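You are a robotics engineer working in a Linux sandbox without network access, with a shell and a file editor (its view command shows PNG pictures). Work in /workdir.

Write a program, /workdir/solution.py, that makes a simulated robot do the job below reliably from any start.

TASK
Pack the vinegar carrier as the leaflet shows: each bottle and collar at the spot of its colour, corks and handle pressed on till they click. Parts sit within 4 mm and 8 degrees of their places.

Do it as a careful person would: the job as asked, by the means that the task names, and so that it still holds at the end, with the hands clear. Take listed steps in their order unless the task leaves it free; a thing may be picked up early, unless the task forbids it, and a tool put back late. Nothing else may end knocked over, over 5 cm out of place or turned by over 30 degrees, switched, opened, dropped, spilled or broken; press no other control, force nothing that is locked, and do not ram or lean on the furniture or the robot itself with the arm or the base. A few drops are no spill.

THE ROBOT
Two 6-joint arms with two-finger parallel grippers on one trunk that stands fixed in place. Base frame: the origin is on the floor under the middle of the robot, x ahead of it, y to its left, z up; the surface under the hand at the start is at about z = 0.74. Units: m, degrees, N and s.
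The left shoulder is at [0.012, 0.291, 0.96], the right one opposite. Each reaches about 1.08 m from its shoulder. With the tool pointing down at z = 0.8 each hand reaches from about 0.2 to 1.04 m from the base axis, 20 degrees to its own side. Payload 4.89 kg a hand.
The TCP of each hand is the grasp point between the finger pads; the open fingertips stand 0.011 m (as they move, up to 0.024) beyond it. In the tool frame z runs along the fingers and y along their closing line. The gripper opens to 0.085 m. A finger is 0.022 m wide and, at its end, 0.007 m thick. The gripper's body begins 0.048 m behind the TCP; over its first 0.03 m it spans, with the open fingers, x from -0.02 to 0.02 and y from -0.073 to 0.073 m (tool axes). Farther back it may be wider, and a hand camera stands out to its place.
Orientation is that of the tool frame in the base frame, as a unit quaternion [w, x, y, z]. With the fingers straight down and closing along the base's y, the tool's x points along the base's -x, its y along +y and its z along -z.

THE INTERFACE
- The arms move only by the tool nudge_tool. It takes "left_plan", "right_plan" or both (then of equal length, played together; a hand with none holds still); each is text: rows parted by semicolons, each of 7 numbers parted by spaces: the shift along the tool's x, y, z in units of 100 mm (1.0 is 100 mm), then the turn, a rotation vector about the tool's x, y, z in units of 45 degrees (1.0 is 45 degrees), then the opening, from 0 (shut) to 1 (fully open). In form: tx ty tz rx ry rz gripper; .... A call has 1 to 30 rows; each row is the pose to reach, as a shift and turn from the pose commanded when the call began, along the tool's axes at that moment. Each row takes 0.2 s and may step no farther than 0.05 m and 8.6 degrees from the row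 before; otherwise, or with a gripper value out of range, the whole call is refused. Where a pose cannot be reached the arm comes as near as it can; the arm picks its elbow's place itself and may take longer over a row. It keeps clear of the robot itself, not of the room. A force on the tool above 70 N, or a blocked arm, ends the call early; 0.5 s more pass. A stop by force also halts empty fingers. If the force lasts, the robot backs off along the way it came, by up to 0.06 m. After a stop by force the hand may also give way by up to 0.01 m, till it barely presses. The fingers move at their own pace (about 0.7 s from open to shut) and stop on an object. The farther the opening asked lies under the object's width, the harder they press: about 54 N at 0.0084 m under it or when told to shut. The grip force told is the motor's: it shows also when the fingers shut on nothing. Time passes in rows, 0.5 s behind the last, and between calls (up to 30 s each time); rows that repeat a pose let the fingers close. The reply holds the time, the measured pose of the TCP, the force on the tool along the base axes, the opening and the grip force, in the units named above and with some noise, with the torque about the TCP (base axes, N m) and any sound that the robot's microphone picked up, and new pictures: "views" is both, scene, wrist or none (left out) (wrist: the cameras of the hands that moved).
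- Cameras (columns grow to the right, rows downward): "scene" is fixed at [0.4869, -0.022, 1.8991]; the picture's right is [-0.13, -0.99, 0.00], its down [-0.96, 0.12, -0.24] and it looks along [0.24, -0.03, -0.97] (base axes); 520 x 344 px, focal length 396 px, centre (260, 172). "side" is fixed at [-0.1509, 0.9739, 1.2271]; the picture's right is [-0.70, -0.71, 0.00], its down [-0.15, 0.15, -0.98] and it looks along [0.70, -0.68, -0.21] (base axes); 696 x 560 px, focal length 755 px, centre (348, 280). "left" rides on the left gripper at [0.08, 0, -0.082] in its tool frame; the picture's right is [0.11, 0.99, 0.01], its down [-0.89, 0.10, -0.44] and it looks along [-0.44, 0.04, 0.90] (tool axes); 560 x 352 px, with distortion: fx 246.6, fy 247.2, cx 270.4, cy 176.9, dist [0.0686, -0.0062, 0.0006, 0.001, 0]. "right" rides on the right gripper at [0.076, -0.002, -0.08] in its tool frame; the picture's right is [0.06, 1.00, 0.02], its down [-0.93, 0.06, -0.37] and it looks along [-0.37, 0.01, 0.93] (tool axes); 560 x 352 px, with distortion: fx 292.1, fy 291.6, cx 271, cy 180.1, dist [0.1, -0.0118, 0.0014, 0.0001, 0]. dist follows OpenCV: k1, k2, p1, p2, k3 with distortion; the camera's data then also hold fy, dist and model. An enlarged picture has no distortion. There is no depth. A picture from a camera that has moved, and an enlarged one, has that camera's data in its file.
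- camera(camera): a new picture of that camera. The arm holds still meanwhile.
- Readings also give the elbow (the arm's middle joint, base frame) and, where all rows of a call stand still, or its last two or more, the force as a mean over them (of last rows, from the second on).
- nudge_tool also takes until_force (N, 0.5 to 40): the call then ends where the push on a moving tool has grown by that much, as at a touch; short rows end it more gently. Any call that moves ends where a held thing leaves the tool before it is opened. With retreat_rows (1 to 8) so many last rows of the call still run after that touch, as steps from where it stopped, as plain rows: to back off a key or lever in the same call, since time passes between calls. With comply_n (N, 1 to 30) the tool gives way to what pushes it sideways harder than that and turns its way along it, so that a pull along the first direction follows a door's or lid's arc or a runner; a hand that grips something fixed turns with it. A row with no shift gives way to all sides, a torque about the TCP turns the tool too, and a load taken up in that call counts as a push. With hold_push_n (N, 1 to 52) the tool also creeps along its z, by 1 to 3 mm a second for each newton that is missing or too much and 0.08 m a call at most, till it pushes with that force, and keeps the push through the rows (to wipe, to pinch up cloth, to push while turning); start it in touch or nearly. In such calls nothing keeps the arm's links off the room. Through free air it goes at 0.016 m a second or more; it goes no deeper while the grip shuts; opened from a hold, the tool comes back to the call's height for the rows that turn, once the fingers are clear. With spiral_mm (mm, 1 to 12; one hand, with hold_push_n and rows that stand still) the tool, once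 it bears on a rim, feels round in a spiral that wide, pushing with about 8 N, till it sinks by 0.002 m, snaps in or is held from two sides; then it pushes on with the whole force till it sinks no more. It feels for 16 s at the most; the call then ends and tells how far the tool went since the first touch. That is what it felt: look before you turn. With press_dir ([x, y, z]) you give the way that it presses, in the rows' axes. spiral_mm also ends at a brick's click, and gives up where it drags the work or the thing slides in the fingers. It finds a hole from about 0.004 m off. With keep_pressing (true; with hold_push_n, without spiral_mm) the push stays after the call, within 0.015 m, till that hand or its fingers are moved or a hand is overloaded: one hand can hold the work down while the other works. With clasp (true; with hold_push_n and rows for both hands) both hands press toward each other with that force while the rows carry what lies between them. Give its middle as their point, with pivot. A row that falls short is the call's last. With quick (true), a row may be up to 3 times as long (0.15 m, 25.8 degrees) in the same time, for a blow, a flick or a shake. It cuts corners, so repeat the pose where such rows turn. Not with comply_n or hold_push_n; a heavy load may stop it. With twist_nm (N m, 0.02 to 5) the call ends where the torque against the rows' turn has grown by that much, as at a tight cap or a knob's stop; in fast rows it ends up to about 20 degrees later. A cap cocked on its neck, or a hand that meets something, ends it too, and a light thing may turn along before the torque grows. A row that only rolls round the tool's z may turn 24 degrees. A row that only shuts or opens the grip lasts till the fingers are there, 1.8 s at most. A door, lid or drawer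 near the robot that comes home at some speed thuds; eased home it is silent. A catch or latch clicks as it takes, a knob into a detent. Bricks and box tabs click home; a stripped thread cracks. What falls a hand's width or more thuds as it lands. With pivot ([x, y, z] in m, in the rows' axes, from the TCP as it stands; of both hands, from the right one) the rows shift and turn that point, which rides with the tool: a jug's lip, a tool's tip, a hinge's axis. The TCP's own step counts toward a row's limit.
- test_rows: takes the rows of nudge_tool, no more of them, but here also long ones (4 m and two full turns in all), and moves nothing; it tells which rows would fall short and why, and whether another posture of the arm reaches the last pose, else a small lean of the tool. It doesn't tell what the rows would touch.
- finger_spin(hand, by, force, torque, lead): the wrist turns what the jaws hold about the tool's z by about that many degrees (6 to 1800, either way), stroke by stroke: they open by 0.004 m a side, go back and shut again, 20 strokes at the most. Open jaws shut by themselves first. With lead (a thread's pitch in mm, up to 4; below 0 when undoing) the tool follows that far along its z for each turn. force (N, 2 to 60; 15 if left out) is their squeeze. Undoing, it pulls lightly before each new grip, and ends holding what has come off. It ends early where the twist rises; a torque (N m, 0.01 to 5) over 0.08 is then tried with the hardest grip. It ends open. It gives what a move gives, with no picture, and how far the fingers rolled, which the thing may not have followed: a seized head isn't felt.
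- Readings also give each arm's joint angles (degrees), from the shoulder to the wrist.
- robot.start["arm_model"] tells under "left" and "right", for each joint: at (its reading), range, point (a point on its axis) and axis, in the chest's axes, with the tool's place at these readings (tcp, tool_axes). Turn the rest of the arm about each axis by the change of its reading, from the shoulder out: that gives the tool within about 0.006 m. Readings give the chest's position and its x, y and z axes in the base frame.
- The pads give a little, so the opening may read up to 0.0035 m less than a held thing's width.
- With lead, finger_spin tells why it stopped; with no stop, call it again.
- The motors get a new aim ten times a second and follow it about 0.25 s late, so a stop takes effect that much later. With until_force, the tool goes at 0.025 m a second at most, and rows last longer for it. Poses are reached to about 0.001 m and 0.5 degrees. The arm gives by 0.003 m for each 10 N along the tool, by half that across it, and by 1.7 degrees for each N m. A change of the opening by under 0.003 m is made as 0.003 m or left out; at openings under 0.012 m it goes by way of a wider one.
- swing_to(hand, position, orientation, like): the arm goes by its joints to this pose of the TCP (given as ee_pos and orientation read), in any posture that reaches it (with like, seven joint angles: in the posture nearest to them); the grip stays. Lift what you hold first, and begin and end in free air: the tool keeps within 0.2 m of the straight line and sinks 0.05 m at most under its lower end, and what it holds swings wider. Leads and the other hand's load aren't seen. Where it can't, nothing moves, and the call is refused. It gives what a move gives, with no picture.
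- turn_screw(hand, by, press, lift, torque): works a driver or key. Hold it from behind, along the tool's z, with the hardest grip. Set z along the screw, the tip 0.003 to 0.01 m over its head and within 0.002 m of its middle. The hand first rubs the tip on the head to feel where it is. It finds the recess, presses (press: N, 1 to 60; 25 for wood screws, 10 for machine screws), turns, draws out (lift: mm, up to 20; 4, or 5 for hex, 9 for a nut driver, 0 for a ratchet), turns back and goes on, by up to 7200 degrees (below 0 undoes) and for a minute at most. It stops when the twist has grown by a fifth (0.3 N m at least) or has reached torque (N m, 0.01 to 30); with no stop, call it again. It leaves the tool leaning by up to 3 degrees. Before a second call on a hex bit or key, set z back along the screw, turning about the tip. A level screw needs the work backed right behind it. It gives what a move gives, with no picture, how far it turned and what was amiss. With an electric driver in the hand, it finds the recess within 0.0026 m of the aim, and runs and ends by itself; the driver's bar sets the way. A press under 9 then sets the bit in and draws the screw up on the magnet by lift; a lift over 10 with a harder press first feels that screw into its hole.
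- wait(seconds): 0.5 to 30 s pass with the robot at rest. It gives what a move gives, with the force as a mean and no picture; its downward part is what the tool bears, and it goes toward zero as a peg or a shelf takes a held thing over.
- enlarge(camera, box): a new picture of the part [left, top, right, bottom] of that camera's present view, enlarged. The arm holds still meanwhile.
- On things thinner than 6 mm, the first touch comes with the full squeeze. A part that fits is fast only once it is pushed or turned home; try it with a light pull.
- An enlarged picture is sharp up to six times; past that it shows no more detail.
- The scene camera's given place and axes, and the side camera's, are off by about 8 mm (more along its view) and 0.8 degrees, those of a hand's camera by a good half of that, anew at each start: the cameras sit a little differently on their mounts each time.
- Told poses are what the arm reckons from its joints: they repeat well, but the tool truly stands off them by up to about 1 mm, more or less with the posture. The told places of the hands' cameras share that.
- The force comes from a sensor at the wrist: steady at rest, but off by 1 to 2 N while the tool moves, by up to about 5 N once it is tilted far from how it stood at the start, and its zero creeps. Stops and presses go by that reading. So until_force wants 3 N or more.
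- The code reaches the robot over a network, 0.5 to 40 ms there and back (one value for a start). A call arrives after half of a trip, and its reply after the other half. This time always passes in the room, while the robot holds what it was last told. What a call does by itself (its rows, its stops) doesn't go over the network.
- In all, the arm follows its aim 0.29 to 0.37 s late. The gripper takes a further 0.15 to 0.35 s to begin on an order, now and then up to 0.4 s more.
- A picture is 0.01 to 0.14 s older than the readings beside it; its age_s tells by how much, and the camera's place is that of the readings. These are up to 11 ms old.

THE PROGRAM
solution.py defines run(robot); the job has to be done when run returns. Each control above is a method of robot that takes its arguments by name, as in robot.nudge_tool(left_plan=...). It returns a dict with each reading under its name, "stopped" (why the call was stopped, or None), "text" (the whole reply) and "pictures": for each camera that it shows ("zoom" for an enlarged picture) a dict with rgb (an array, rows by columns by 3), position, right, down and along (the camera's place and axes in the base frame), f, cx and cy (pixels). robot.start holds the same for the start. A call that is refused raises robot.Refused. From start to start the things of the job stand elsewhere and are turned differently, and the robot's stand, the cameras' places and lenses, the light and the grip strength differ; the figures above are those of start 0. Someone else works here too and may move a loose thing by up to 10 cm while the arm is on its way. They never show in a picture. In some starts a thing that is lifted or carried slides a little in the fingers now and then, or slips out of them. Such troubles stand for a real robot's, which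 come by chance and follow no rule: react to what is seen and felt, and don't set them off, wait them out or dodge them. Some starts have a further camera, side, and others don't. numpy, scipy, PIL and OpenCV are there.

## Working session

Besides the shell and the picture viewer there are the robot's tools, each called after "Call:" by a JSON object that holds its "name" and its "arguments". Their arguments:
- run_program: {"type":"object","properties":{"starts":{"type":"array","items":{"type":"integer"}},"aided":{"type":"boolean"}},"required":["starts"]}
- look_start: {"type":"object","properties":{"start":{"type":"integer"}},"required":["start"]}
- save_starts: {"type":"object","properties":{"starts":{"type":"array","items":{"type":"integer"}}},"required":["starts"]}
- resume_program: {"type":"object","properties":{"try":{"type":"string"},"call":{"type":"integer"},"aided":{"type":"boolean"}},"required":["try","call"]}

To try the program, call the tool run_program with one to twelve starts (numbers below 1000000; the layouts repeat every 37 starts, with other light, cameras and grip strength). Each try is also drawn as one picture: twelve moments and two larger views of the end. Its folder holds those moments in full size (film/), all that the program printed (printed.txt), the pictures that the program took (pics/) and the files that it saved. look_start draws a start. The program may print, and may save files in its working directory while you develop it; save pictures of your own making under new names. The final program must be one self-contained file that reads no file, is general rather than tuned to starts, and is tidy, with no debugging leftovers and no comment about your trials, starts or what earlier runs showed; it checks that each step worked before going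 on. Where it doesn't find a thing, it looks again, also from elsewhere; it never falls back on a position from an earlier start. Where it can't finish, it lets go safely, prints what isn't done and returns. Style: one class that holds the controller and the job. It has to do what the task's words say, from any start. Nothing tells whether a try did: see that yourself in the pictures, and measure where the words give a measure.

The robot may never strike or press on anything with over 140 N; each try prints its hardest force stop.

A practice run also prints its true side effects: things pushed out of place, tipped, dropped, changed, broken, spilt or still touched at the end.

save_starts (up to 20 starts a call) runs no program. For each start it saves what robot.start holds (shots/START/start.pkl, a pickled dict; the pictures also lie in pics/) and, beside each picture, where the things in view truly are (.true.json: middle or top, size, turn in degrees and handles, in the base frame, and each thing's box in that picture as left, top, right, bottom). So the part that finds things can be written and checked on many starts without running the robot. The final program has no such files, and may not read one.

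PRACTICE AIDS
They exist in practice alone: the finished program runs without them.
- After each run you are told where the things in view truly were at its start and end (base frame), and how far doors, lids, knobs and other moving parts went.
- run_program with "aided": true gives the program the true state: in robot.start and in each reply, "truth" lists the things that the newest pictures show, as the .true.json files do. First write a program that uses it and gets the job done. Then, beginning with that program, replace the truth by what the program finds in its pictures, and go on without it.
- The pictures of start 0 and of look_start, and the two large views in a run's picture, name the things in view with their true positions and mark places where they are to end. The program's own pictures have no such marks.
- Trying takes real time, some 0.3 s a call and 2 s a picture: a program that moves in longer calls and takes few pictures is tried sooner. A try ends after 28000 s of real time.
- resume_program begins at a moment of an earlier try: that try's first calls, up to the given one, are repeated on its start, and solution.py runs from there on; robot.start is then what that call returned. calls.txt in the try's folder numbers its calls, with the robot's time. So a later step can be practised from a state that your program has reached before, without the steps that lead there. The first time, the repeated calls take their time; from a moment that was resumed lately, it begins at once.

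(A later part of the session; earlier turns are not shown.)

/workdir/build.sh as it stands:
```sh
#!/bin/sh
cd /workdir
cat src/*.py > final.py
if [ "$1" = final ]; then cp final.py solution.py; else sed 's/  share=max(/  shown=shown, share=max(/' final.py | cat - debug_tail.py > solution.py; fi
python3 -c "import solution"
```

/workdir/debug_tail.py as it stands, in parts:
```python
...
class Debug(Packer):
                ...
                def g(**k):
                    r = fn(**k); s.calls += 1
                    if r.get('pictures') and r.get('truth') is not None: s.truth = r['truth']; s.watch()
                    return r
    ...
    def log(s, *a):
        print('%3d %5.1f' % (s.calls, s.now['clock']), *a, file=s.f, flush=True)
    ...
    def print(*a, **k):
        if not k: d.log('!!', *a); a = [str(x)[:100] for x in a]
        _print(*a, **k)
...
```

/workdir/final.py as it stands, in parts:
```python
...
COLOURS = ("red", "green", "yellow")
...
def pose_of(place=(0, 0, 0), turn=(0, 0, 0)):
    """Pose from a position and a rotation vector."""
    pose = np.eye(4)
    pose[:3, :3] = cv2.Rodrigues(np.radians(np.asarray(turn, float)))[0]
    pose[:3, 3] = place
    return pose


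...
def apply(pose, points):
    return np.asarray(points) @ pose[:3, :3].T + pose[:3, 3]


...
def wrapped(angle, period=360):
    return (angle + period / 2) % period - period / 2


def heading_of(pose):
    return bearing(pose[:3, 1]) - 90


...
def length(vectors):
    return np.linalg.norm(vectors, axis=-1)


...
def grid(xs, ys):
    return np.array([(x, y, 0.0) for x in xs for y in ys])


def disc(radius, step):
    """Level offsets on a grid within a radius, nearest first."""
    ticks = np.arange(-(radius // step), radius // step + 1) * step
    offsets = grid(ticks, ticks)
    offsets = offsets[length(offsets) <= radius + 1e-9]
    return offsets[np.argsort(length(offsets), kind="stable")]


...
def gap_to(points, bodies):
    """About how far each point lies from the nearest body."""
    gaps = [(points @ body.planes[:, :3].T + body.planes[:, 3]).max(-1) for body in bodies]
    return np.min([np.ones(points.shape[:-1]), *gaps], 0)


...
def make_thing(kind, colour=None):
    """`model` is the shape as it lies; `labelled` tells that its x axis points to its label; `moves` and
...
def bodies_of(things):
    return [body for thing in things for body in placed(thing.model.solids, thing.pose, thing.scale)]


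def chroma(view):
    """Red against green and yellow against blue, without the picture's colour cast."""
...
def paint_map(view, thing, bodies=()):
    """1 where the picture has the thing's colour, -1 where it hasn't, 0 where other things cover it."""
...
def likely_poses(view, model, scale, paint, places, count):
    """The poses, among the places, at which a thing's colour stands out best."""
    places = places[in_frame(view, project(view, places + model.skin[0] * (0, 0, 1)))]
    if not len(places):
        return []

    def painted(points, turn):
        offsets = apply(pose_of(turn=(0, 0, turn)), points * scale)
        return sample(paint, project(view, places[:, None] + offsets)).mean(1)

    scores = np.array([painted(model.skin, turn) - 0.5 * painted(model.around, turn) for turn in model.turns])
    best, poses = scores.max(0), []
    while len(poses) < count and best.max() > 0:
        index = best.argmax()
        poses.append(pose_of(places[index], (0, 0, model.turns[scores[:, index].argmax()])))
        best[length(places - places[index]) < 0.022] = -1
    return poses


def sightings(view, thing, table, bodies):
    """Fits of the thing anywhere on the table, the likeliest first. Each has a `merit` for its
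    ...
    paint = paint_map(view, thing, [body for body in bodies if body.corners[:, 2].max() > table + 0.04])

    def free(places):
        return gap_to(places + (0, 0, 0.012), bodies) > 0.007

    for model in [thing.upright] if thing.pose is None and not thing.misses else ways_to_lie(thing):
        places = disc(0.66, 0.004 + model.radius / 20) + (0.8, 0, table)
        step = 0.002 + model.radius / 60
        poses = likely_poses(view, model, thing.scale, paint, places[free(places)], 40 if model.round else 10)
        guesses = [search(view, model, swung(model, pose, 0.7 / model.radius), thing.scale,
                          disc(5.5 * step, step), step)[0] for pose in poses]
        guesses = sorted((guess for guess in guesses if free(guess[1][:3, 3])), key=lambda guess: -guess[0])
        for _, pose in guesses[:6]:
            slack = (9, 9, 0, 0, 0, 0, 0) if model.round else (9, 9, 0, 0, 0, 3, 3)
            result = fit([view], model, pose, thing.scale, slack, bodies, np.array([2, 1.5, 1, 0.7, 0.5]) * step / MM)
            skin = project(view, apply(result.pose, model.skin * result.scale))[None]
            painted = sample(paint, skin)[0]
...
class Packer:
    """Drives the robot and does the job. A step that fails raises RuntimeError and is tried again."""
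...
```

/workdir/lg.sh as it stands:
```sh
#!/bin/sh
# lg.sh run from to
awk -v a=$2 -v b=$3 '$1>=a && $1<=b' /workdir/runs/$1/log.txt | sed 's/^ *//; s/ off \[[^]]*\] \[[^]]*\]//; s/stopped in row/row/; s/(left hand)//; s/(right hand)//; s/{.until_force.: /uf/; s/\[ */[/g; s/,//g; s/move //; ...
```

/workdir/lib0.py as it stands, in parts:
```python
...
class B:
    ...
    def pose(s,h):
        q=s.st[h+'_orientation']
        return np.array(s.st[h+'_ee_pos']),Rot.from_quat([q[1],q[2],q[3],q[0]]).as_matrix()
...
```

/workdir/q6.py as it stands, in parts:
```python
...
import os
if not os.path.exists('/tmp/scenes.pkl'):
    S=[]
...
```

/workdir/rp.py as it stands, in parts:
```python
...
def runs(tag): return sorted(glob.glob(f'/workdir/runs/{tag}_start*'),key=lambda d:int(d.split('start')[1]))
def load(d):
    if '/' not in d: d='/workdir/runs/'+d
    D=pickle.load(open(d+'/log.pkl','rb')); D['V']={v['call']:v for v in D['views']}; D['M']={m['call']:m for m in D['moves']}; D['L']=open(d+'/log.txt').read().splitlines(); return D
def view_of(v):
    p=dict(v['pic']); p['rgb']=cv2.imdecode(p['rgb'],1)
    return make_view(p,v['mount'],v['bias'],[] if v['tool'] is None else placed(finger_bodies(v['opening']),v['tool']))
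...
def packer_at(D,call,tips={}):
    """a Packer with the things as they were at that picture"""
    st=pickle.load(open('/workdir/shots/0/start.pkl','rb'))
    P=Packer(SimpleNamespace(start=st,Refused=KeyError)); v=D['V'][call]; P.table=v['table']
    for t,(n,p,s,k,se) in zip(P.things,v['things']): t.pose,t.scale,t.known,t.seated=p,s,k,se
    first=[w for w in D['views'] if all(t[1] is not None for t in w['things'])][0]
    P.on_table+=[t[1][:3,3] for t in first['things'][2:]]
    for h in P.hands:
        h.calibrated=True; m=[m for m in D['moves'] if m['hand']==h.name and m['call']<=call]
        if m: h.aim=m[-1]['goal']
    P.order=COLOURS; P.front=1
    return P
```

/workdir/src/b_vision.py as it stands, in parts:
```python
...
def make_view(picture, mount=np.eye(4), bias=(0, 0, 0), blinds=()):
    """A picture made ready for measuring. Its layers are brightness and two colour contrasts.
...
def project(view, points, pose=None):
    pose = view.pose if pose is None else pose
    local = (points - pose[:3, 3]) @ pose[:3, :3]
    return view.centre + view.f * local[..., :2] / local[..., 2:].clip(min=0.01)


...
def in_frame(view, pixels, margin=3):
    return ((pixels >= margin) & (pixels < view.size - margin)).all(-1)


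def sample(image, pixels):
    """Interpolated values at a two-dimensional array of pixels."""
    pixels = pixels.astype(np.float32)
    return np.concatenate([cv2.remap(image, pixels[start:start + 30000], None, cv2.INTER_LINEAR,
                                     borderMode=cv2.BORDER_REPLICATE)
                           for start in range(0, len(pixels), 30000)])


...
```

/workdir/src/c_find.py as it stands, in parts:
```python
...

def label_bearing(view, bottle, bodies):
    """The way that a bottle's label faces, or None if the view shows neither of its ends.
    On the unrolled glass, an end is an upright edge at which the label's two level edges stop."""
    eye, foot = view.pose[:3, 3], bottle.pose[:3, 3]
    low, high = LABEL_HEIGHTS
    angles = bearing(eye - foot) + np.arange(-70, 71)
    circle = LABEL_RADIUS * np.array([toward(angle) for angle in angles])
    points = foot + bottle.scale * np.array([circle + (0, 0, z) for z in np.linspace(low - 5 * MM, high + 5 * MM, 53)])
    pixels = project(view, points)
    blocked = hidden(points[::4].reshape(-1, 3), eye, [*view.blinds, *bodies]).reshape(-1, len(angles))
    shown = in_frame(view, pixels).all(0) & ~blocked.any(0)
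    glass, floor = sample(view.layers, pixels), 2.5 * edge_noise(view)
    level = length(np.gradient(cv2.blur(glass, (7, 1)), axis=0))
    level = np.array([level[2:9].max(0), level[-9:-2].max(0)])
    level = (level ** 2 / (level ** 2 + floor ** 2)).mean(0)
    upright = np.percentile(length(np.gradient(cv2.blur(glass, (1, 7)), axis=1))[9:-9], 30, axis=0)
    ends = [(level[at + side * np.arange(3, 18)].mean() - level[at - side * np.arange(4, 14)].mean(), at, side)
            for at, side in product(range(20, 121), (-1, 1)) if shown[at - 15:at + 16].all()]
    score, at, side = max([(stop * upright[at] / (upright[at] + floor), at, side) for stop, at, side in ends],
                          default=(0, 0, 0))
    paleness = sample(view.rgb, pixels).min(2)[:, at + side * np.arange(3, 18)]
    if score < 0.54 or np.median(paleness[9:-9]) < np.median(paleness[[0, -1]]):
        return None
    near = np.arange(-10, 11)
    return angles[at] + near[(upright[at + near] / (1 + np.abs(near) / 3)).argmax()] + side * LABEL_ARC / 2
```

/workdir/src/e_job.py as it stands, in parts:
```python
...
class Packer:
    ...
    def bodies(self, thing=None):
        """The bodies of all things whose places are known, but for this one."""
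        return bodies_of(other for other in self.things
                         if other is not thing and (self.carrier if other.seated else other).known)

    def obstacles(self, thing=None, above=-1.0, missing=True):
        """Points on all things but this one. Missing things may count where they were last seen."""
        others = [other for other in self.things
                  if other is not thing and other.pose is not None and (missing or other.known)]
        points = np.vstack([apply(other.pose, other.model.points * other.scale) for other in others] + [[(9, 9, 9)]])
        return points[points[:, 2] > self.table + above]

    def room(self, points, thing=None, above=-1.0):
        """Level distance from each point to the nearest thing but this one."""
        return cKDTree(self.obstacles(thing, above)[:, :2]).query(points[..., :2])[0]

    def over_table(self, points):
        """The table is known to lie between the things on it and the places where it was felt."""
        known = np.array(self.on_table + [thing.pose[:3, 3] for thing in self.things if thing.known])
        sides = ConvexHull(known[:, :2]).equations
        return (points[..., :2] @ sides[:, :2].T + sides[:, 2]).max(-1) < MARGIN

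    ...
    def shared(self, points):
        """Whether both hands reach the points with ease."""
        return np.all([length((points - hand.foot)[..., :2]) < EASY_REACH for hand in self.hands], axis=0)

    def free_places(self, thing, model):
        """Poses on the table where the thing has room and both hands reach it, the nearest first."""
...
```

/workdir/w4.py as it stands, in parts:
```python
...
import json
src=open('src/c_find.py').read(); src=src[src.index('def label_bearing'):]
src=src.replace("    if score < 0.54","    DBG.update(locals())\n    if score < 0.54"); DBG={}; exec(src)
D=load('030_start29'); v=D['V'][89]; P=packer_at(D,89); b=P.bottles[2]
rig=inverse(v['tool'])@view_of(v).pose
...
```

```bash
cd /workdir && ./build.sh final && ./lg.sh 031_start57 0 75 | grep -E "M |calib|!!|==" | cut -c1-140 | head -34; grep -h "== twist" runs/031_*/log.txt | awk '{printf "%s/%s ", $7,$9}'; cat > w12.py <<'E'
from rp import *
D=load('031_start57'); call=int([l for l in D['L'] if ' calib ' in l][1].split()[0]); P=packer_at(D,call); c=P.carrier
print(); print(len(list(P.free_places(c,c.model))))
im=np.full((700,900,3),255,np.uint8)
px=lambda p:(int(450-p[1]*900),int(700-(p[0]-0.42)*900))
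for p in P.obstacles(): cv2.circle(im,px(p),1,(0,0,200) if p[2]>P.table+.04 else (120,120,120),-1)
G=grid(np.arange(.42,1.2,.015),np.arange(-.5,.5,.015))
for p in G[P.shared(G)&P.over_table(G)]: cv2.circle(im,px(p),1,(0,200,0),-1)
cv2.imwrite('v/s4.png',im)
rim=grid(*(np.linspace(-h,h,int(h/0.012)+2)*c.scale for h in c.model.half[:2])); print('own gap',P.room(apply(c.pose,rim),c,above=0.04).min())
E
python3 w12.py
```

```text
4 M scene leaflet True sup 1.00/1.00 sh 1.00 [1029.7 -311. 740. ] d [7.7 -10.7] 
5 M scene carrier False sup 0.35/0.20 sh 0.94 [1308.1 -0.7 740. ] d [-9.2 -2.1] err [441.1 15.3 -6.5] tilt 0 yaw 76.5
6 M scene red bottle True sup 0.89/0.86 sh 1.00 [771.7 165.3 740. ] d [1.1 -8.9] err [1.7 -1.7 -6. ] tilt 0
7 M scene green bottle True sup 0.82/0.78 sh 1.00 [871.4 239. 740. ] d [-0.6 -0.6] err [-136.6 210. -6. ] tilt 0
8 M scene yellow bottle True sup 0.57/0.31 sh 1.00 TIP 90 [869.3 -13.5 740. ] d [-10.2 -0. ] err [0.3 -252.5 -66. ] tilt 0 yaw -44.3
9 M scene handle True sup 0.96/0.93 sh 1.00 [846. -246.3 740. ] d [-6.6 7.6] err [-2. 6.7 -5. ] tilt 0 yaw -0.1
10 M scene rack True sup 0.89/0.82 sh 1.00 [730.5 -283.3 740. ] d [8. 7.3] 
11 M scene red collar True sup 0.95/0.93 sh 1.00 [761. -324.7 740. ] d [-5.5 3.4] err [3. -0.7 -5. ] tilt 0
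12 M scene green collar True sup 0.96/0.94 sh 1.00 [801.4 -454.6 740. ] d [-1.6 2.9] err [5.4 -0.6 -5. ] tilt 0
13 M scene yellow collar True sup 0.48/0.48 sh 1.00 TIP 90 [1015.8 55. 740. ] d [3.6 9.8] err [289.8 230. 3.5] tilt 0 yaw -22.1
14 M scene cork True sup 0.69/0.62 sh 1.00 [924. -195.3 740. ] d [-0.5 0.5] err [5. 0.7 -5. ] tilt 0
15 M scene cork True sup 0.68/0.59 sh 1.00 [683.7 -426. 740. ] d [0.2 0.6] err [2.7 -4. -5. ] tilt 0
16 M scene cork True sup 0.77/0.71 sh 1.00 [928.1 -385.1 740. ] d [-0.7 1.4] err [6.1 -2.1 -5. ] tilt 0
19 M left carrier False sup 0.34/0.13 sh 0.91 [860.5 -79.6 740. ] d [8.5 -19.6] err [-6.5 -63.6 -6.5] tilt 0 yaw -33.5
28 M right carrier False sup 0.43/0.26 sh 0.72 [1049. 46.2 740. ] d [10.6 6.5] err [182. 62.2 -6.5] tilt 0 yaw 23.7
29 M right carrier False sup 0.42/0.12 sh 0.71 [1055.8 52.6 740. ] d [-6.1 -6.7] err [188.8 68.6 -6.5] tilt 0 yaw 25.0
30 M right carrier False sup 0.37/0.19 sh 0.75 [1034.3 39.8 740. ] d [12.4 9.6] err [167.3 55.8 -6.5] tilt 0 yaw 21.7
33 M right carrier False sup 0.62/0.29 sh 0.49 [866.9 12.1 740. ] d [18.4 9.6] err [-0.1 28.1 -6.5] tilt 0 yaw 13.8
34 M right carrier True sup 0.86/0.77 sh 0.65 [863.6 -17.7 740. ] d [18. 12.6] err [-3.4 -1.7 -2.4] tilt 0 yaw -0.4
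44 M right carrier True sup 0.69/0.60 sh 0.84 [861.4 -17.4 745.3] d [-2.2 0.3] err [-5.6 -1.4 5. ] tilt 0 yaw -0.4
54 calib right sup 0.88 scale 1.0156 [-0.7 2.2 12.4] [-0.3 0.2 0.2] table 0.7453 [0. 0. 0.] [3.2 1.7 5.3] 1 ('yellow' 'green' 'red') err [-0
61 M left carrier True sup 0.80/0.70 sh 0.80 [864.2 -15.4 745.3] d [-2.6 0.5] err [-2.8 0.6 0.5] tilt 0 yaw -0.4
71 calib left sup 0.86 scale 1.0154 [1.6 5.9 -12.1] [0.2 -0.1 -0.1] table 0.7453 [0. 0. 0.6] [3.2 1.7 5.3] 1 ('yellow' 'green' 'red') err [-
71 == pack green bottle
73 M left green bottle False sup 0.13/0.08 sh 0.95 [873.6 -12.5 753.4] d [6.7 3.6] err [-134.4 -41.5 8.7] tilt 0
75 M left green bottle False sup 0.15/0.09 sh 0.98 [870.6 -12.2 753.4] d [3.7 3.8] err [-137.4 -41.2 8.7] tilt 0
0.0/0.4 0.0/-0.7 3.2/5.6 0.0/-0.7 0.0/1.3 -5.3/-4.6 0.0/1.1 -0.5/0.9 0.0/0.9 0.0/75.8 0.0/-0.6 -4.9/-4.6 0.8/0.4 1.0/0.5 -1.7/-0.9 0.0/-0.8 1.1/-0.7 0.0/-3.6 -0.4/-0.8 -0.4/-0.9 0.0/-0.3 0.0/-0.2 0.0/0.8 0.0/-0.4 0.0/-0.7 -0.9/0.7 
0
own gap 0.001916185562043559
```

```bash
cd /workdir && cat > w13.py <<'E'
from rp import *
D=load('031_start57'); v=D['V'][3]; w=view_of(v); P=packer_at(D,5)
B=P.bodies(); paint=paint_map(w,P.carrier,B)
a=cv2.resize(w.rgb[20:200,130:400],None,fx=2.4,fy=2.4,interpolation=cv2.INTER_CUBIC); b=cv2.resize(((paint+1)*127).astype(np.uint8)[20:200,130:400],None,fx=2.4,fy=2.4,interpolation=0)
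cv2.imwrite('v/s4.png',np.hstack([a[...,::-1],cv2.merge([b]*3)]))
T=pose_of((.867,-.016,.74),(0,0,7)); px=project(w,apply(T,P.carrier.model.skin))[None]; c=sample(chroma(w),px)[0]
print('hue',np.percentile(np.degrees(np.arctan2(c[:,1],c[:,0])),[10,50,90]),'sat',np.percentile(length(c),[10,50,90]))
for r in sightings(w,P.carrier,.74,B): print(r.pose[:2,3],'%.0f merit %.2f sup %.2f'%(heading_of(r.pose),r.merit,r.support))
print([ (p[:2,3].round(3).tolist(),round(heading_of(p))) for p in likely_poses(w,P.carrier.model,1,paint,disc(0.66, 0.004 + P.carrier.model.radius / 20) + (0.8, 0, .74),10)])
E
python3 w13.py
```

```text
hue [40.49 57.18 63.41] sat [0.14 0.37 0.44]
[1.32 0.  ] 83 merit 0.46 sup 0.46
[ 1.31 -0.04] 84 merit 0.20 sup 0.20
[ 1.37 -0.06] -200 merit 0.19 sup 0.19
[ 1.38 -0.13] -214 merit 0.17 sup 0.17
[ 1.38 -0.04] -208 merit 0.15 sup 0.15
[([1.316, -0.047], -264), ([1.327, -0.07], -252), ([1.351, -0.117], -216), ([1.316, -0.012], 84), ([1.316, 0.012], 84), ([1.351, -0.094], -222), ([1.362, -0.023], -216), ([1.362, -0.07], -210), ([1.327, -0.094], -252), ([1.362, 0.0], -222)]
```

View /workdir/v/s4.png

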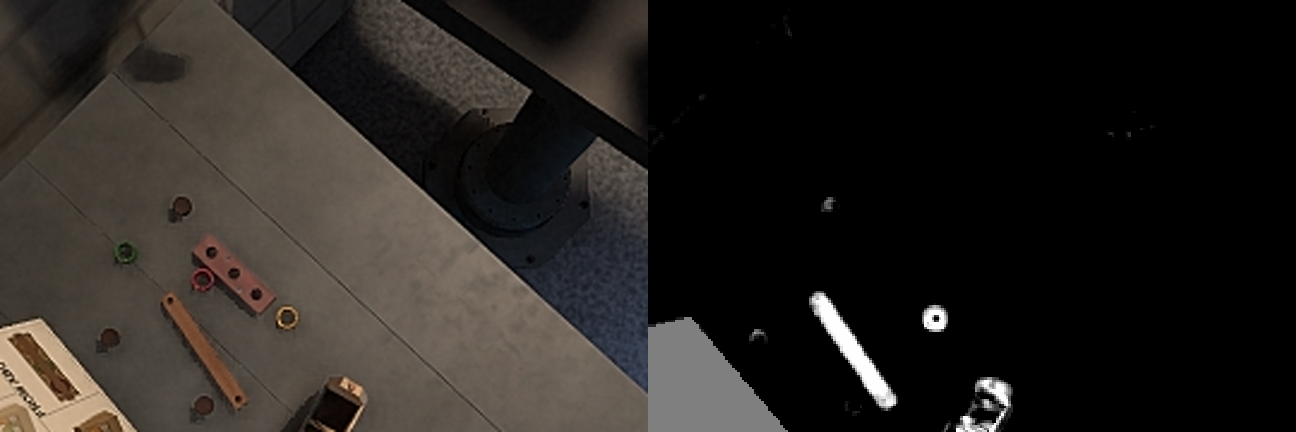

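```bash
cd /workdir && sed -i 's/\[20:200,130:400\]//g; s/fx=2.4,fy=2.4/fx=1.25,fy=1.25/g' w13.py && python3 w13.py >/dev/null; cat bench.py | head -50
```

```text
import rp,sys; from rp import *
from multiprocessing import Pool
cv2.setNumThreads(1)
N={'red bottle': 'rasp', 'green bottle': 'tarr', 'yellow bottle': 'honey', 'red collar': 'red neck', 'green collar': 'green neck', 'yellow collar': 'yellow neck'}
def one(a):
    d,P=a; rp.__dict__.update(P); D=load(d); out=[]; seen=set()
    for l in D['L']:
        m=re.search(r'^ *(\d+).*measure (\w+) ([a-z ]+) (True|False) sup (\S+) sh (\S+) \[([^]]*)\] d \[([^]]*)\]',l)
        if not m or m[3] in('leaflet','rack') or float(m[6])<.2 or (int(m[1])<62 and m[2]!='scene'): continue
        v=D['V'][int(m[1])]; T=things_of(v); g=np.array(m[7].split(),float)*MM; g[:2]-=np.array(m[8].split(),float)*MM
        C=[t for t in T if t.name==m[3]]; t=min(C,key=lambda t:length(t.pose[:3,3]-g) if t.pose is not None else .02)
        if t.pose is None and not t.model.round: continue
        key=(m[2],m[3],tuple((g*30).round()),None if v['tool'] is None else round(v['tool'][2,3]*50))
        if key in seen: continue
        seen.add(key)
        X=[x for x in v['truth'] if N.get(t.name,t.name) in x['name']]
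        if not X: continue
        x=min(X,key=lambda x:length(g[:2]-x['centre'][:2])); tr=np.array(x['centre'][:2])
        if length(tr-g[:2])>(.018 if m[2]!='scene' else .035): continue
        w=view_of(v); B=bodies_of([u for u in T if u.known and u is not t])
        guess=pose_of(g,(0,0,heading_of(t.pose) if t.pose is not None else 0))
        def go(guess,doubt):
            _,p=search(w,t.model,guess,t.scale,doubt,max(MM,doubt/10),300*doubt,B)
            return fit([w],t.model,p,t.scale,(5,5,0,0,0,0 if t.model.round else 3,0),B)
        r=go(guess,.008 if t.seated or t.kind=='carrier' else .02); neg=0
        if not t.seated and t.kind!='carrier':
            for a in(0,90,180,270):
                n=go(shifted(r.pose,.028*toward(a+heading_of(guess))),.018)
                if n.share>.5 and apart(n.pose,r.pose)>.006: neg=max(neg,n.support)
        out.append((('s' if m[2]=='scene' else 'h')+t.kind+'*'*t.seated,r.support,neg,length(r.pose[:2,3]-(tr if m[2]!='scene' else np.array(m[7].split(),float)[:2]*MM))/MM,d[-11:],m[1]))
    return out
base=dict(P_CB=.9,P_LB=.9,P_CW=2,P_T=0,P_N=2,P_O=.25,P_F=3.5)
if __name__=='__main__':
  for a in sys.argv[2:]:
    P={**base,**eval('dict(%s)'%a)}
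    with Pool() as p: R=sum(p.map(one,[(d,P) for d in runs(sys.argv[1])],1),[])
    print('##',a)
    for k in sorted({r[0] for r in R}):
        A=np.array([r[1:4] for r in R if r[0]==k])
        print('%s%d pos %.2f %.2f neg %.2f %.2f e %.2f %.1f'%(k,len(A),A[:,0].min(),np.percentile(A[:,0],15),np.percentile(A[:,1],85),A[:,1].max(),np.median(A[:,2]),A[:,2].max()),end=' | ')
    print(); print([(r[0],'%.2f'%r[1],'%.1f'%r[3],r[4][-2:],r[5]) for r in R if r[0][0]=='h' and (r[1]<.62 or r[3]>2.2)])
```

View /workdir/v/s4.png

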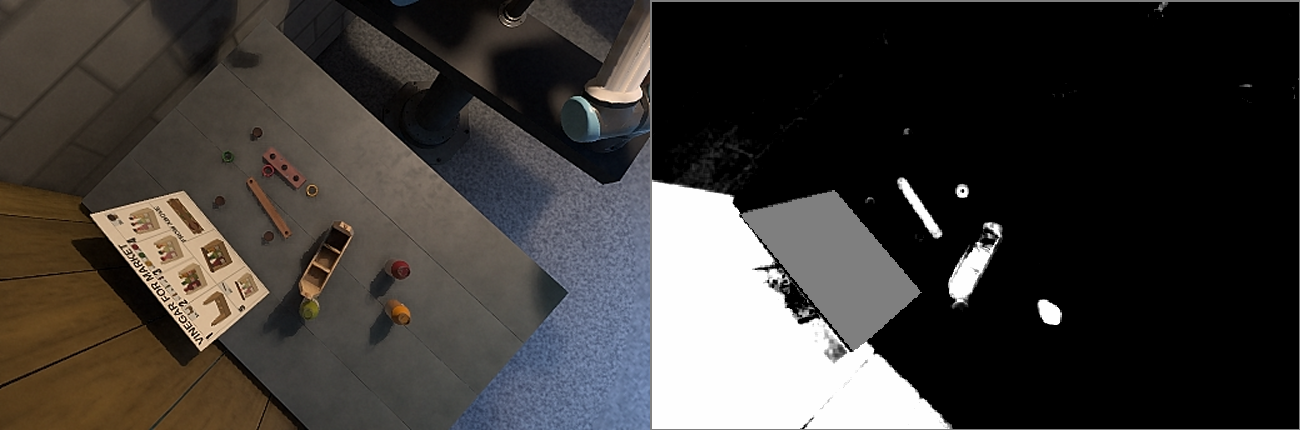

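```bash
cd /workdir && cat > w14.py <<'E'
from rp import *
import os,json
S={}
for d in sorted(glob.glob('/workdir/runs/0*_start*')):
    n=int(d.split('start')[1])
    if int(d.split('/')[-1][:3])<10 or not os.path.exists(d+'/log.pkl'): continue
    try: D=load(d)
    except Exception: continue
    V=[v for v in D['views'] if v['cam']=='scene']
    if V and V[0]['call']<6 and V[0]['truth']: S[n]=(V[0]['pic'],V[0]['truth'])
pickle.dump(S,open('/tmp/scenes.pkl','wb')); print(len(S))
E
python3 w14.py; cat > w15.py <<'E'
import rp; from rp import *
from multiprocessing import Pool
cv2.setNumThreads(1)
S=pickle.load(open('/tmp/scenes.pkl','rb'))
N={'carrier':'carrier','handle':'handle','red bottle': 'rasp', 'green bottle': 'tarr', 'yellow bottle': 'honey', 'red collar': 'red neck', 'green collar': 'green neck', 'yellow collar': 'yellow neck','cork':'cork'}
VAR=[(0.5,0),(0.5,.4),(0.8,0),(0.8,.3),(1,0),(1,.3)]
def one(n):
    p,T=S[n]; p=dict(p); p['rgb']=cv2.imdecode(p['rgb'],1); w=make_view(p); L=make_thing('leaflet'); r=sightings(w,L,.74,[]); B=[]
    if r: L.pose,L.scale=r[0].pose,r[0].scale; B=bodies_of([L])
    out={}
    for name,key in N.items():
        t=make_thing(name.split()[-1],name.split()[0] if ' ' in name else None); m=t.model; paint=paint_map(w,t,B)
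        pl=disc(0.66,0.004+m.radius/20)+(0.8,0,.74); pl=pl[gap_to(pl+(0,0,.012),B)>.007]; pl=pl[in_frame(w,project(w,pl+m.skin[0]*(0,0,1)))]
        f=lambda P,turn:sample(paint,project(w,pl[:,None]+apply(pose_of(turn=(0,0,turn)),P))).mean(1)
        A=np.array([f(m.skin,k) for k in m.turns]); R=np.array([f(m.around,k) for k in m.turns])
        X=[x for x in T if key in x['name']]
        for wgt,rad in VAR:
            sc=A-wgt*R; best=sc.max(0); C=[]
            while len(C)<60 and best.max()>0:
                i=best.argmax(); C.append((pl[i],m.turns[sc[:,i].argmax()])); best[length(pl-pl[i])<max(.022,rad*m.radius)]=-1
            for x in X:
                ok=[k for k,(c,h) in enumerate(C) if length((c-x['centre'])[:2])<0.024+m.radius/12 and (m.round or abs(wrapped(h-x['yaw'],180))<8)]
                out.setdefault((name,wgt,rad),[]).append(ok[0] if ok else 99)
    return out
if __name__=='__main__':
    O=Pool(2).map(one,sorted(S))
    for name in N:
        print(name,' | '.join('%s %s'%(v,sorted(sum([o.get((name,*v),[]) for o in O],[]))[-4:]) for v in VAR).replace(', ',','))
E
OMP_NUM_THREADS=1 timeout 560 python3 w15.py
```

```text
86
carrier (0.5,0) [3,11,12,53] | (0.5,0.4) [99,99,99,99] | (0.8,0) [5,10,16,26] | (0.8,0.3) [99,99,99,99] | (1,0) [99,99,99,99] | (1,0.3) [99,99,99,99]
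handle (0.5,0) [0,0,2,56] | (0.5,0.4) [0,0,3,99] | (0.8,0) [0,0,2,12] | (0.8,0.3) [0,0,2,99] | (1,0) [0,0,2,10] | (1,0.3) [0,0,2,99]
red bottle (0.5,0) [46,99,99,99] | (0.5,0.4) [99,99,99,99] | (0.8,0) [42,99,99,99] | (0.8,0.3) [42,53,99,99] | (1,0) [43,99,99,99] | (1,0.3) [56,99,99,99]
green bottle (0.5,0) [99,99,99,99] | (0.5,0.4) [99,99,99,99] | (0.8,0) [99,99,99,99] | (0.8,0.3) [99,99,99,99] | (1,0) [99,99,99,99] | (1,0.3) [99,99,99,99]
yellow bottle (0.5,0) [56,99,99,99] | (0.5,0.4) [99,99,99,99] | (0.8,0) [40,50,99,99] | (0.8,0.3) [47,59,99,99] | (1,0) [36,47,51,52] | (1,0.3) [42,48,99,99]
red collar (0.5,0) [99,99,99,99] | (0.5,0.4) [99,99,99,99] | (0.8,0) [17,20,37,45] | (0.8,0.3) [17,20,37,45] | (1,0) [11,15,28,41] | (1,0.3) [11,15,28,41]
green collar (0.5,0) [99,99,99,99] | (0.5,0.4) [99,99,99,99] | (0.8,0) [12,13,32,99] | (0.8,0.3) [12,13,32,99] | (1,0) [5,10,16,39] | (1,0.3) [5,10,16,39]
yellow collar (0.5,0) [59,99,99,99] | (0.5,0.4) [59,99,99,99] | (0.8,0) [26,36,99,99] | (0.8,0.3) [26,36,99,99] | (1,0) [22,31,99,99] | (1,0.3) [22,31,99,99]
cork (0.5,0) [99,99,99,99] | (0.5,0.4) [99,99,99,99] | (0.8,0) [99,99,99,99] | (0.8,0.3) [99,99,99,99] | (1,0) [99,99,99,99] | (1,0.3) [99,99,99,99]
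```

```bash
cd /workdir && cat > w16.py <<'E'
from rp import *
src=open('src/c_find.py').read(); src=src[src.index('def label_bearing'):]
src=src.replace("    if score < 0.54","    DBG.update(locals())\n    if score < 0.54"); DBG={}; exec(src)
ims=[]
for d in runs('031'):
    D=load(d)
    for l in D['L']:
        m=re.match(r'\s*(\d+).* label (\w+) bottle (\w+)',l)
        if not m: continue
        v=D['V'][int(m[1])]; P=packer_at(D,int(m[1])); b=P.bottles[COLOURS.index(m[2])]
        if b.pose[2,3]<P.table+.004 or m[3]=='True' or len(ims)>=8: continue
        w=view_of(v); a=label_bearing(w,b,P.bodies(b)); print(d[-2:],m[1],'%.2f'%DBG['score'],DBG['at'],DBG['shown'].sum(),end=' | ')
        im=cv2.resize((sample(w.rgb,DBG['pixels'])[::-1]*1.3).clip(0,255).astype(np.uint8),(282,106)); im[:5,np.repeat(DBG['shown'],2)]=(0,255,0); ims.append(np.vstack([cv2.resize(w.rgb,(282,177)),im]))
cv2.imwrite('v/s5.png',np.vstack([np.hstack(ims[:4]),np.hstack(ims[4:8])])[...,::-1])
E
python3 w16.py
```

```text
29 114 0.38 51 141 | 29 118 0.14 75 91 | 29 146 0.47 90 141 | 29 150 0.02 117 84 | 30 93 0.44 51 141 | 30 97 0.36 100 141 | 30 132 0.20 58 141 | 30 136 0.25 83 104 | 
```

View /workdir/v/s5.png

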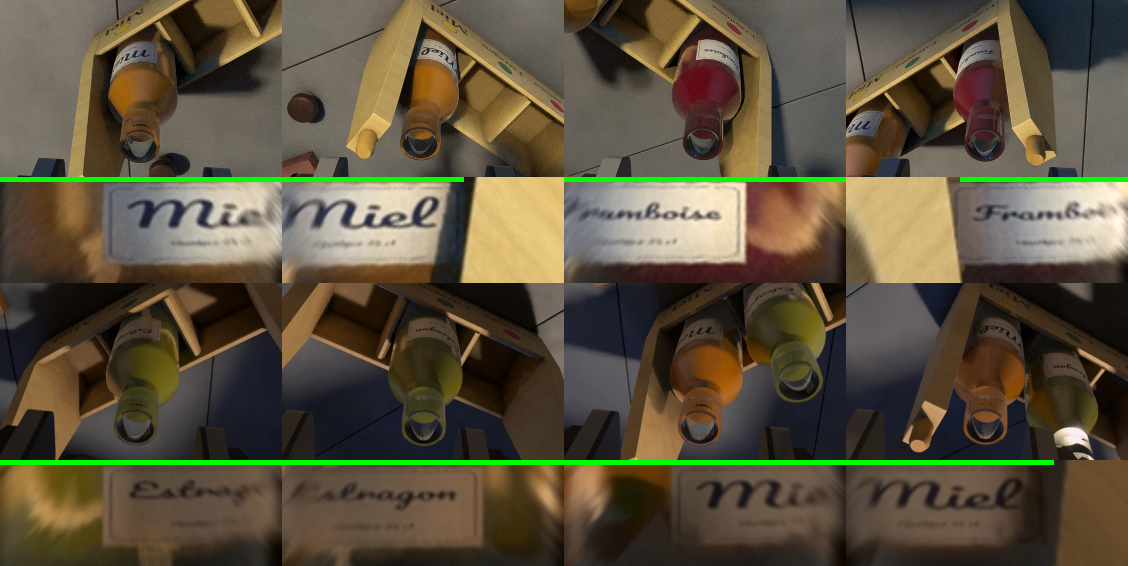

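```bash
cd /workdir && cmp final.py solution.py && echo final-build-in-place
```

```text
final-build-in-place
```

```bash
cd /workdir && cat > w17.py <<'E'
from rp import *
import sys
src=open('src/c_find.py').read(); src=src[src.index('def label_bearing'):]
src=src.replace("    if score < ","    DBG.update(locals())\n    if score < "); DBG={}; exec(src)
N={'red':'rasp','green':'tarr','yellow':'honey'}
for d in runs(sys.argv[1]):
    D=load(d)
    for l in D['L']:
        m=re.match(r'\s*(\d+).* label (\w+) bottle (\w+)',l)
        if not m: continue
        v=D['V'][int(m[1])]; P=packer_at(D,int(m[1])); b=P.bottles[COLOURS.index(m[2])]
        if b.pose[2,3]<P.table+.004: continue
        y=[x for x in v['truth'] if N[m[2]] in x['name']][0]['yaw']-90; front=heading_of(P.carrier.pose)+90; front+=180*(abs(wrapped(front-y))>90)
        w=view_of(v); label_bearing(w,b,P.bodies(b)); G=SimpleNamespace(**DBG)
        E=[(stop*G.upright[at]/(G.upright[at]+G.floor),at,side) for stop,at,side in G.ends if abs(wrapped(G.angles[at]+side*56-front))<15]
        if not E: print(d[-2:],m[1],'none',end=' | '); continue
        sc,at,side=max(E); near=np.arange(-10,11); a=G.angles[at]+near[(G.upright[at+near]/(1+abs(near)/3)).argmax()]+side*56
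        u,at2,side=max((G.upright[at],at,side) for _,at,side in E)
        print(d[-2:],m[1],'n%d sc %.2f e %.0f u %.1f e %.0f'%(len(E),sc,wrapped(a-y),u/G.floor,wrapped(G.angles[at2]+side*56-y)),end=' | ')
    print()
E
python3 w17.py 031
```

```text
29 114 n30 sc 0.38 e 0 u 5.3 e 0 | 29 118 none | 29 146 n30 sc 0.47 e -2 u 13.2 e -2 | 29 150 none | 29 186 n30 sc 0.78 e -2 u 6.7 e -2 | 
30 93 n30 sc 0.44 e 1 u 4.8 e 1 | 30 97 n30 sc 0.36 e -1 u 6.1 e -1 | 30 132 n30 sc 0.20 e 6 u 2.6 e 1 | 30 136 n4 sc 0.24 e -14 u 1.6 e -14 | 30 165 n30 sc 0.64 e -1 u 5.9 e -1 | 30 181 n30 sc 0.52 e -1 u 2.2 e -1 | 30 185 none | 
57 134 n30 sc 0.57 e -1 u 15.4 e -1 | 57 162 n30 sc 0.41 e 0 u 13.7 e 1 | 57 166 none | 57 212 n19 sc 0.24 e -64 u 3.7 e -65 | 57 216 n30 sc 0.18 e -64 u 3.2 e -76 | 
58 117 n30 sc 0.38 e -1 u 4.7 e -6 | 58 121 none | 58 157 n30 sc 0.49 e -1 u 4.3 e -1 | 58 161 n30 sc 0.68 e -0 u 10.0 e -0 | 58 177 n30 sc 0.34 e -1 u 3.6 e -6 | 58 181 n30 sc 0.77 e 0 u 11.0 e 1 | 58 216 n30 sc 0.65 e 0 u 11.6 e 1 | 
59 101 n30 sc 0.51 e 1 u 6.1 e 0 | 59 105 n30 sc 0.65 e -1 u 13.5 e -1 | 59 151 n30 sc 0.51 e -0 u 6.1 e -0 | 59 155 none | 59 191 n30 sc 0.58 e 2 u 3.6 e 2 | 
60 105 n30 sc 0.42 e 0 u 8.1 e 0 | 60 109 none | 60 137 n30 sc 0.76 e 0 u 11.0 e -1 | 60 179 n30 sc 0.72 e 0 u 14.5 e 0 | 
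65 107 n30 sc 0.42 e -1 u 9.1 e -1 | 65 111 n30 sc 0.46 e 0 u 11.8 e 1 | 65 159 n30 sc 0.41 e -0 u 8.9 e -1 | 65 163 none | 65 199 n30 sc 0.49 e 1 u 8.8 e 1 | 65 203 none | 
66 100 n30 sc 0.45 e 0 u 6.3 e 0 | 66 104 none | 66 131 n30 sc 0.47 e -1 u 16.8 e -1 | 66 135 none | 66 171 n30 sc 0.81 e -1 u 9.5 e -1 | 
```

```bash
cd /workdir && cat > w18.py <<'E'
import sys,pickle
from multiprocessing import Pool
S=pickle.load(open('/tmp/scenes.pkl','rb'))
N={'carrier':'carrier','handle':'handle','red bottle': 'rasp', 'green bottle': ('tarr','honey'), 'yellow bottle': ('tarr','honey'), 'red collar': 'red neck', 'green collar': 'green neck', 'yellow collar': 'yellow neck','cork':'cork'}
src=open('final.py').read()
if len(sys.argv)>1:
    src=src.replace('- 0.5 * painted(model.around','- (%s) * painted(model.around'%sys.argv[1]).replace('40 if model.round else 10',sys.argv[2])
exec(src); cv2.setNumThreads(1)
def one(n):
    p,T=S[n]; p=dict(p); p['rgb']=cv2.imdecode(p['rgb'],1); w=make_view(p)
    P=Packer(SimpleNamespace(start=pickle.load(open('shots/0/start.pkl','rb')),Refused=KeyError)); bad=[]
    for t in P.things:
        G=[g for g in sightings(w,t,.74,P.bodies())[:3] if g.merit>.3]
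        if t.name in N:
            k=N[t.name]; X=[x for x in T if any(q in x['name'] for q in ([k] if isinstance(k,str) else k))]
            ok=[g for g in G if any(length((g.pose[:3,3]-x['centre'])[:2])<.035 for x in X)]
            if not ok or ok[0] is not G[0]: bad.append('%d:%s%s'%(n,t.name,'?' if ok else '!' if G else '-'))
            G=ok
        if G: t.pose,t.known=G[0].pose,True; t.scale=G[0].scale
    return bad
if __name__=='__main__':
    import time; t=time.time(); B=sum(Pool(2).map(one,sorted(S)),[]); print(sys.argv[1:],len(B),'%.0fs'%(time.time()-t),*B)
E
export OMP_NUM_THREADS=1; python3 w18.py; python3 w18.py "0.9 if model.round else 0.75" "40 if model.round else 24"
```

```text
[] 42 289s 0:green collar- 10:yellow bottle! 13:cork! 17:green collar! 29:yellow bottle! 37:green collar- 42:green bottle- 47:red bottle! 47:green bottle? 54:carrier! 54:red bottle! 54:green bottle? 54:yellow bottle! 54:handle! 54:red collar! 54:green collar! 54:yellow collar! 54:cork! 54:cork! 54:cork! 57:carrier! 57:yellow bottle! 57:yellow collar! 65:yellow bottle- 66:yellow bottle- 66:cork? 74:carrier! 76:green bottle- 77:green bottle? 77:yellow bottle! 84:carrier! 84:yellow bottle? 88:yellow bottle- 89:red bottle! 91:yellow bottle- 119:red bottle! 123:cork? 123:cork? 124:yellow bottle- 127:yellow bottle! 128:yellow bottle- 129:yellow bottle-
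Still running in the background as job /tmp/bash_jobs.1000/9cbd8aca57b8 (pid 10612).
```

```bash
cd /workdir && tail -1 /tmp/bash_jobs.1000/9cbd8aca57b8/stdout; python3 - <<'E'
import pickle,cv2,numpy as np
S=pickle.load(open('/tmp/scenes.pkl','rb'))
I=[cv2.putText(cv2.resize(cv2.imdecode(S[n][0]['rgb'],1)[...,::-1],(430,285)).copy(),str(n),(4,18),0,.6,(0,255,255),2) for n in (54,74,84,47,66,128)]
cv2.imwrite('v/s6.png',np.vstack([np.hstack(I[:3]),np.hstack(I[3:])]))
E
```

```text
['0.9 if model.round else 0.75', '40 if model.round else 24'] 38 325s 10:yellow bottle! 17:green collar! 17:yellow collar! 29:yellow bottle! 37:red collar- 37:green collar- 42:yellow bottle- 47:red bottle! 47:green bottle? 54:carrier! 54:red bottle! 54:green bottle? 54:yellow bottle! 54:handle? 54:red collar! 54:green collar! 54:yellow collar! 54:cork! 54:cork! 54:cork! 65:yellow bottle- 66:yellow bottle- 66:cork? 74:red collar- 74:cork? 74:cork? 77:green bottle? 77:yellow bottle! 89:handle? 91:yellow bottle- 111:green collar- 123:cork? 123:cork? 127:yellow bottle! 129:red bottle! 129:red collar? 129:cork? 129:cork?
```

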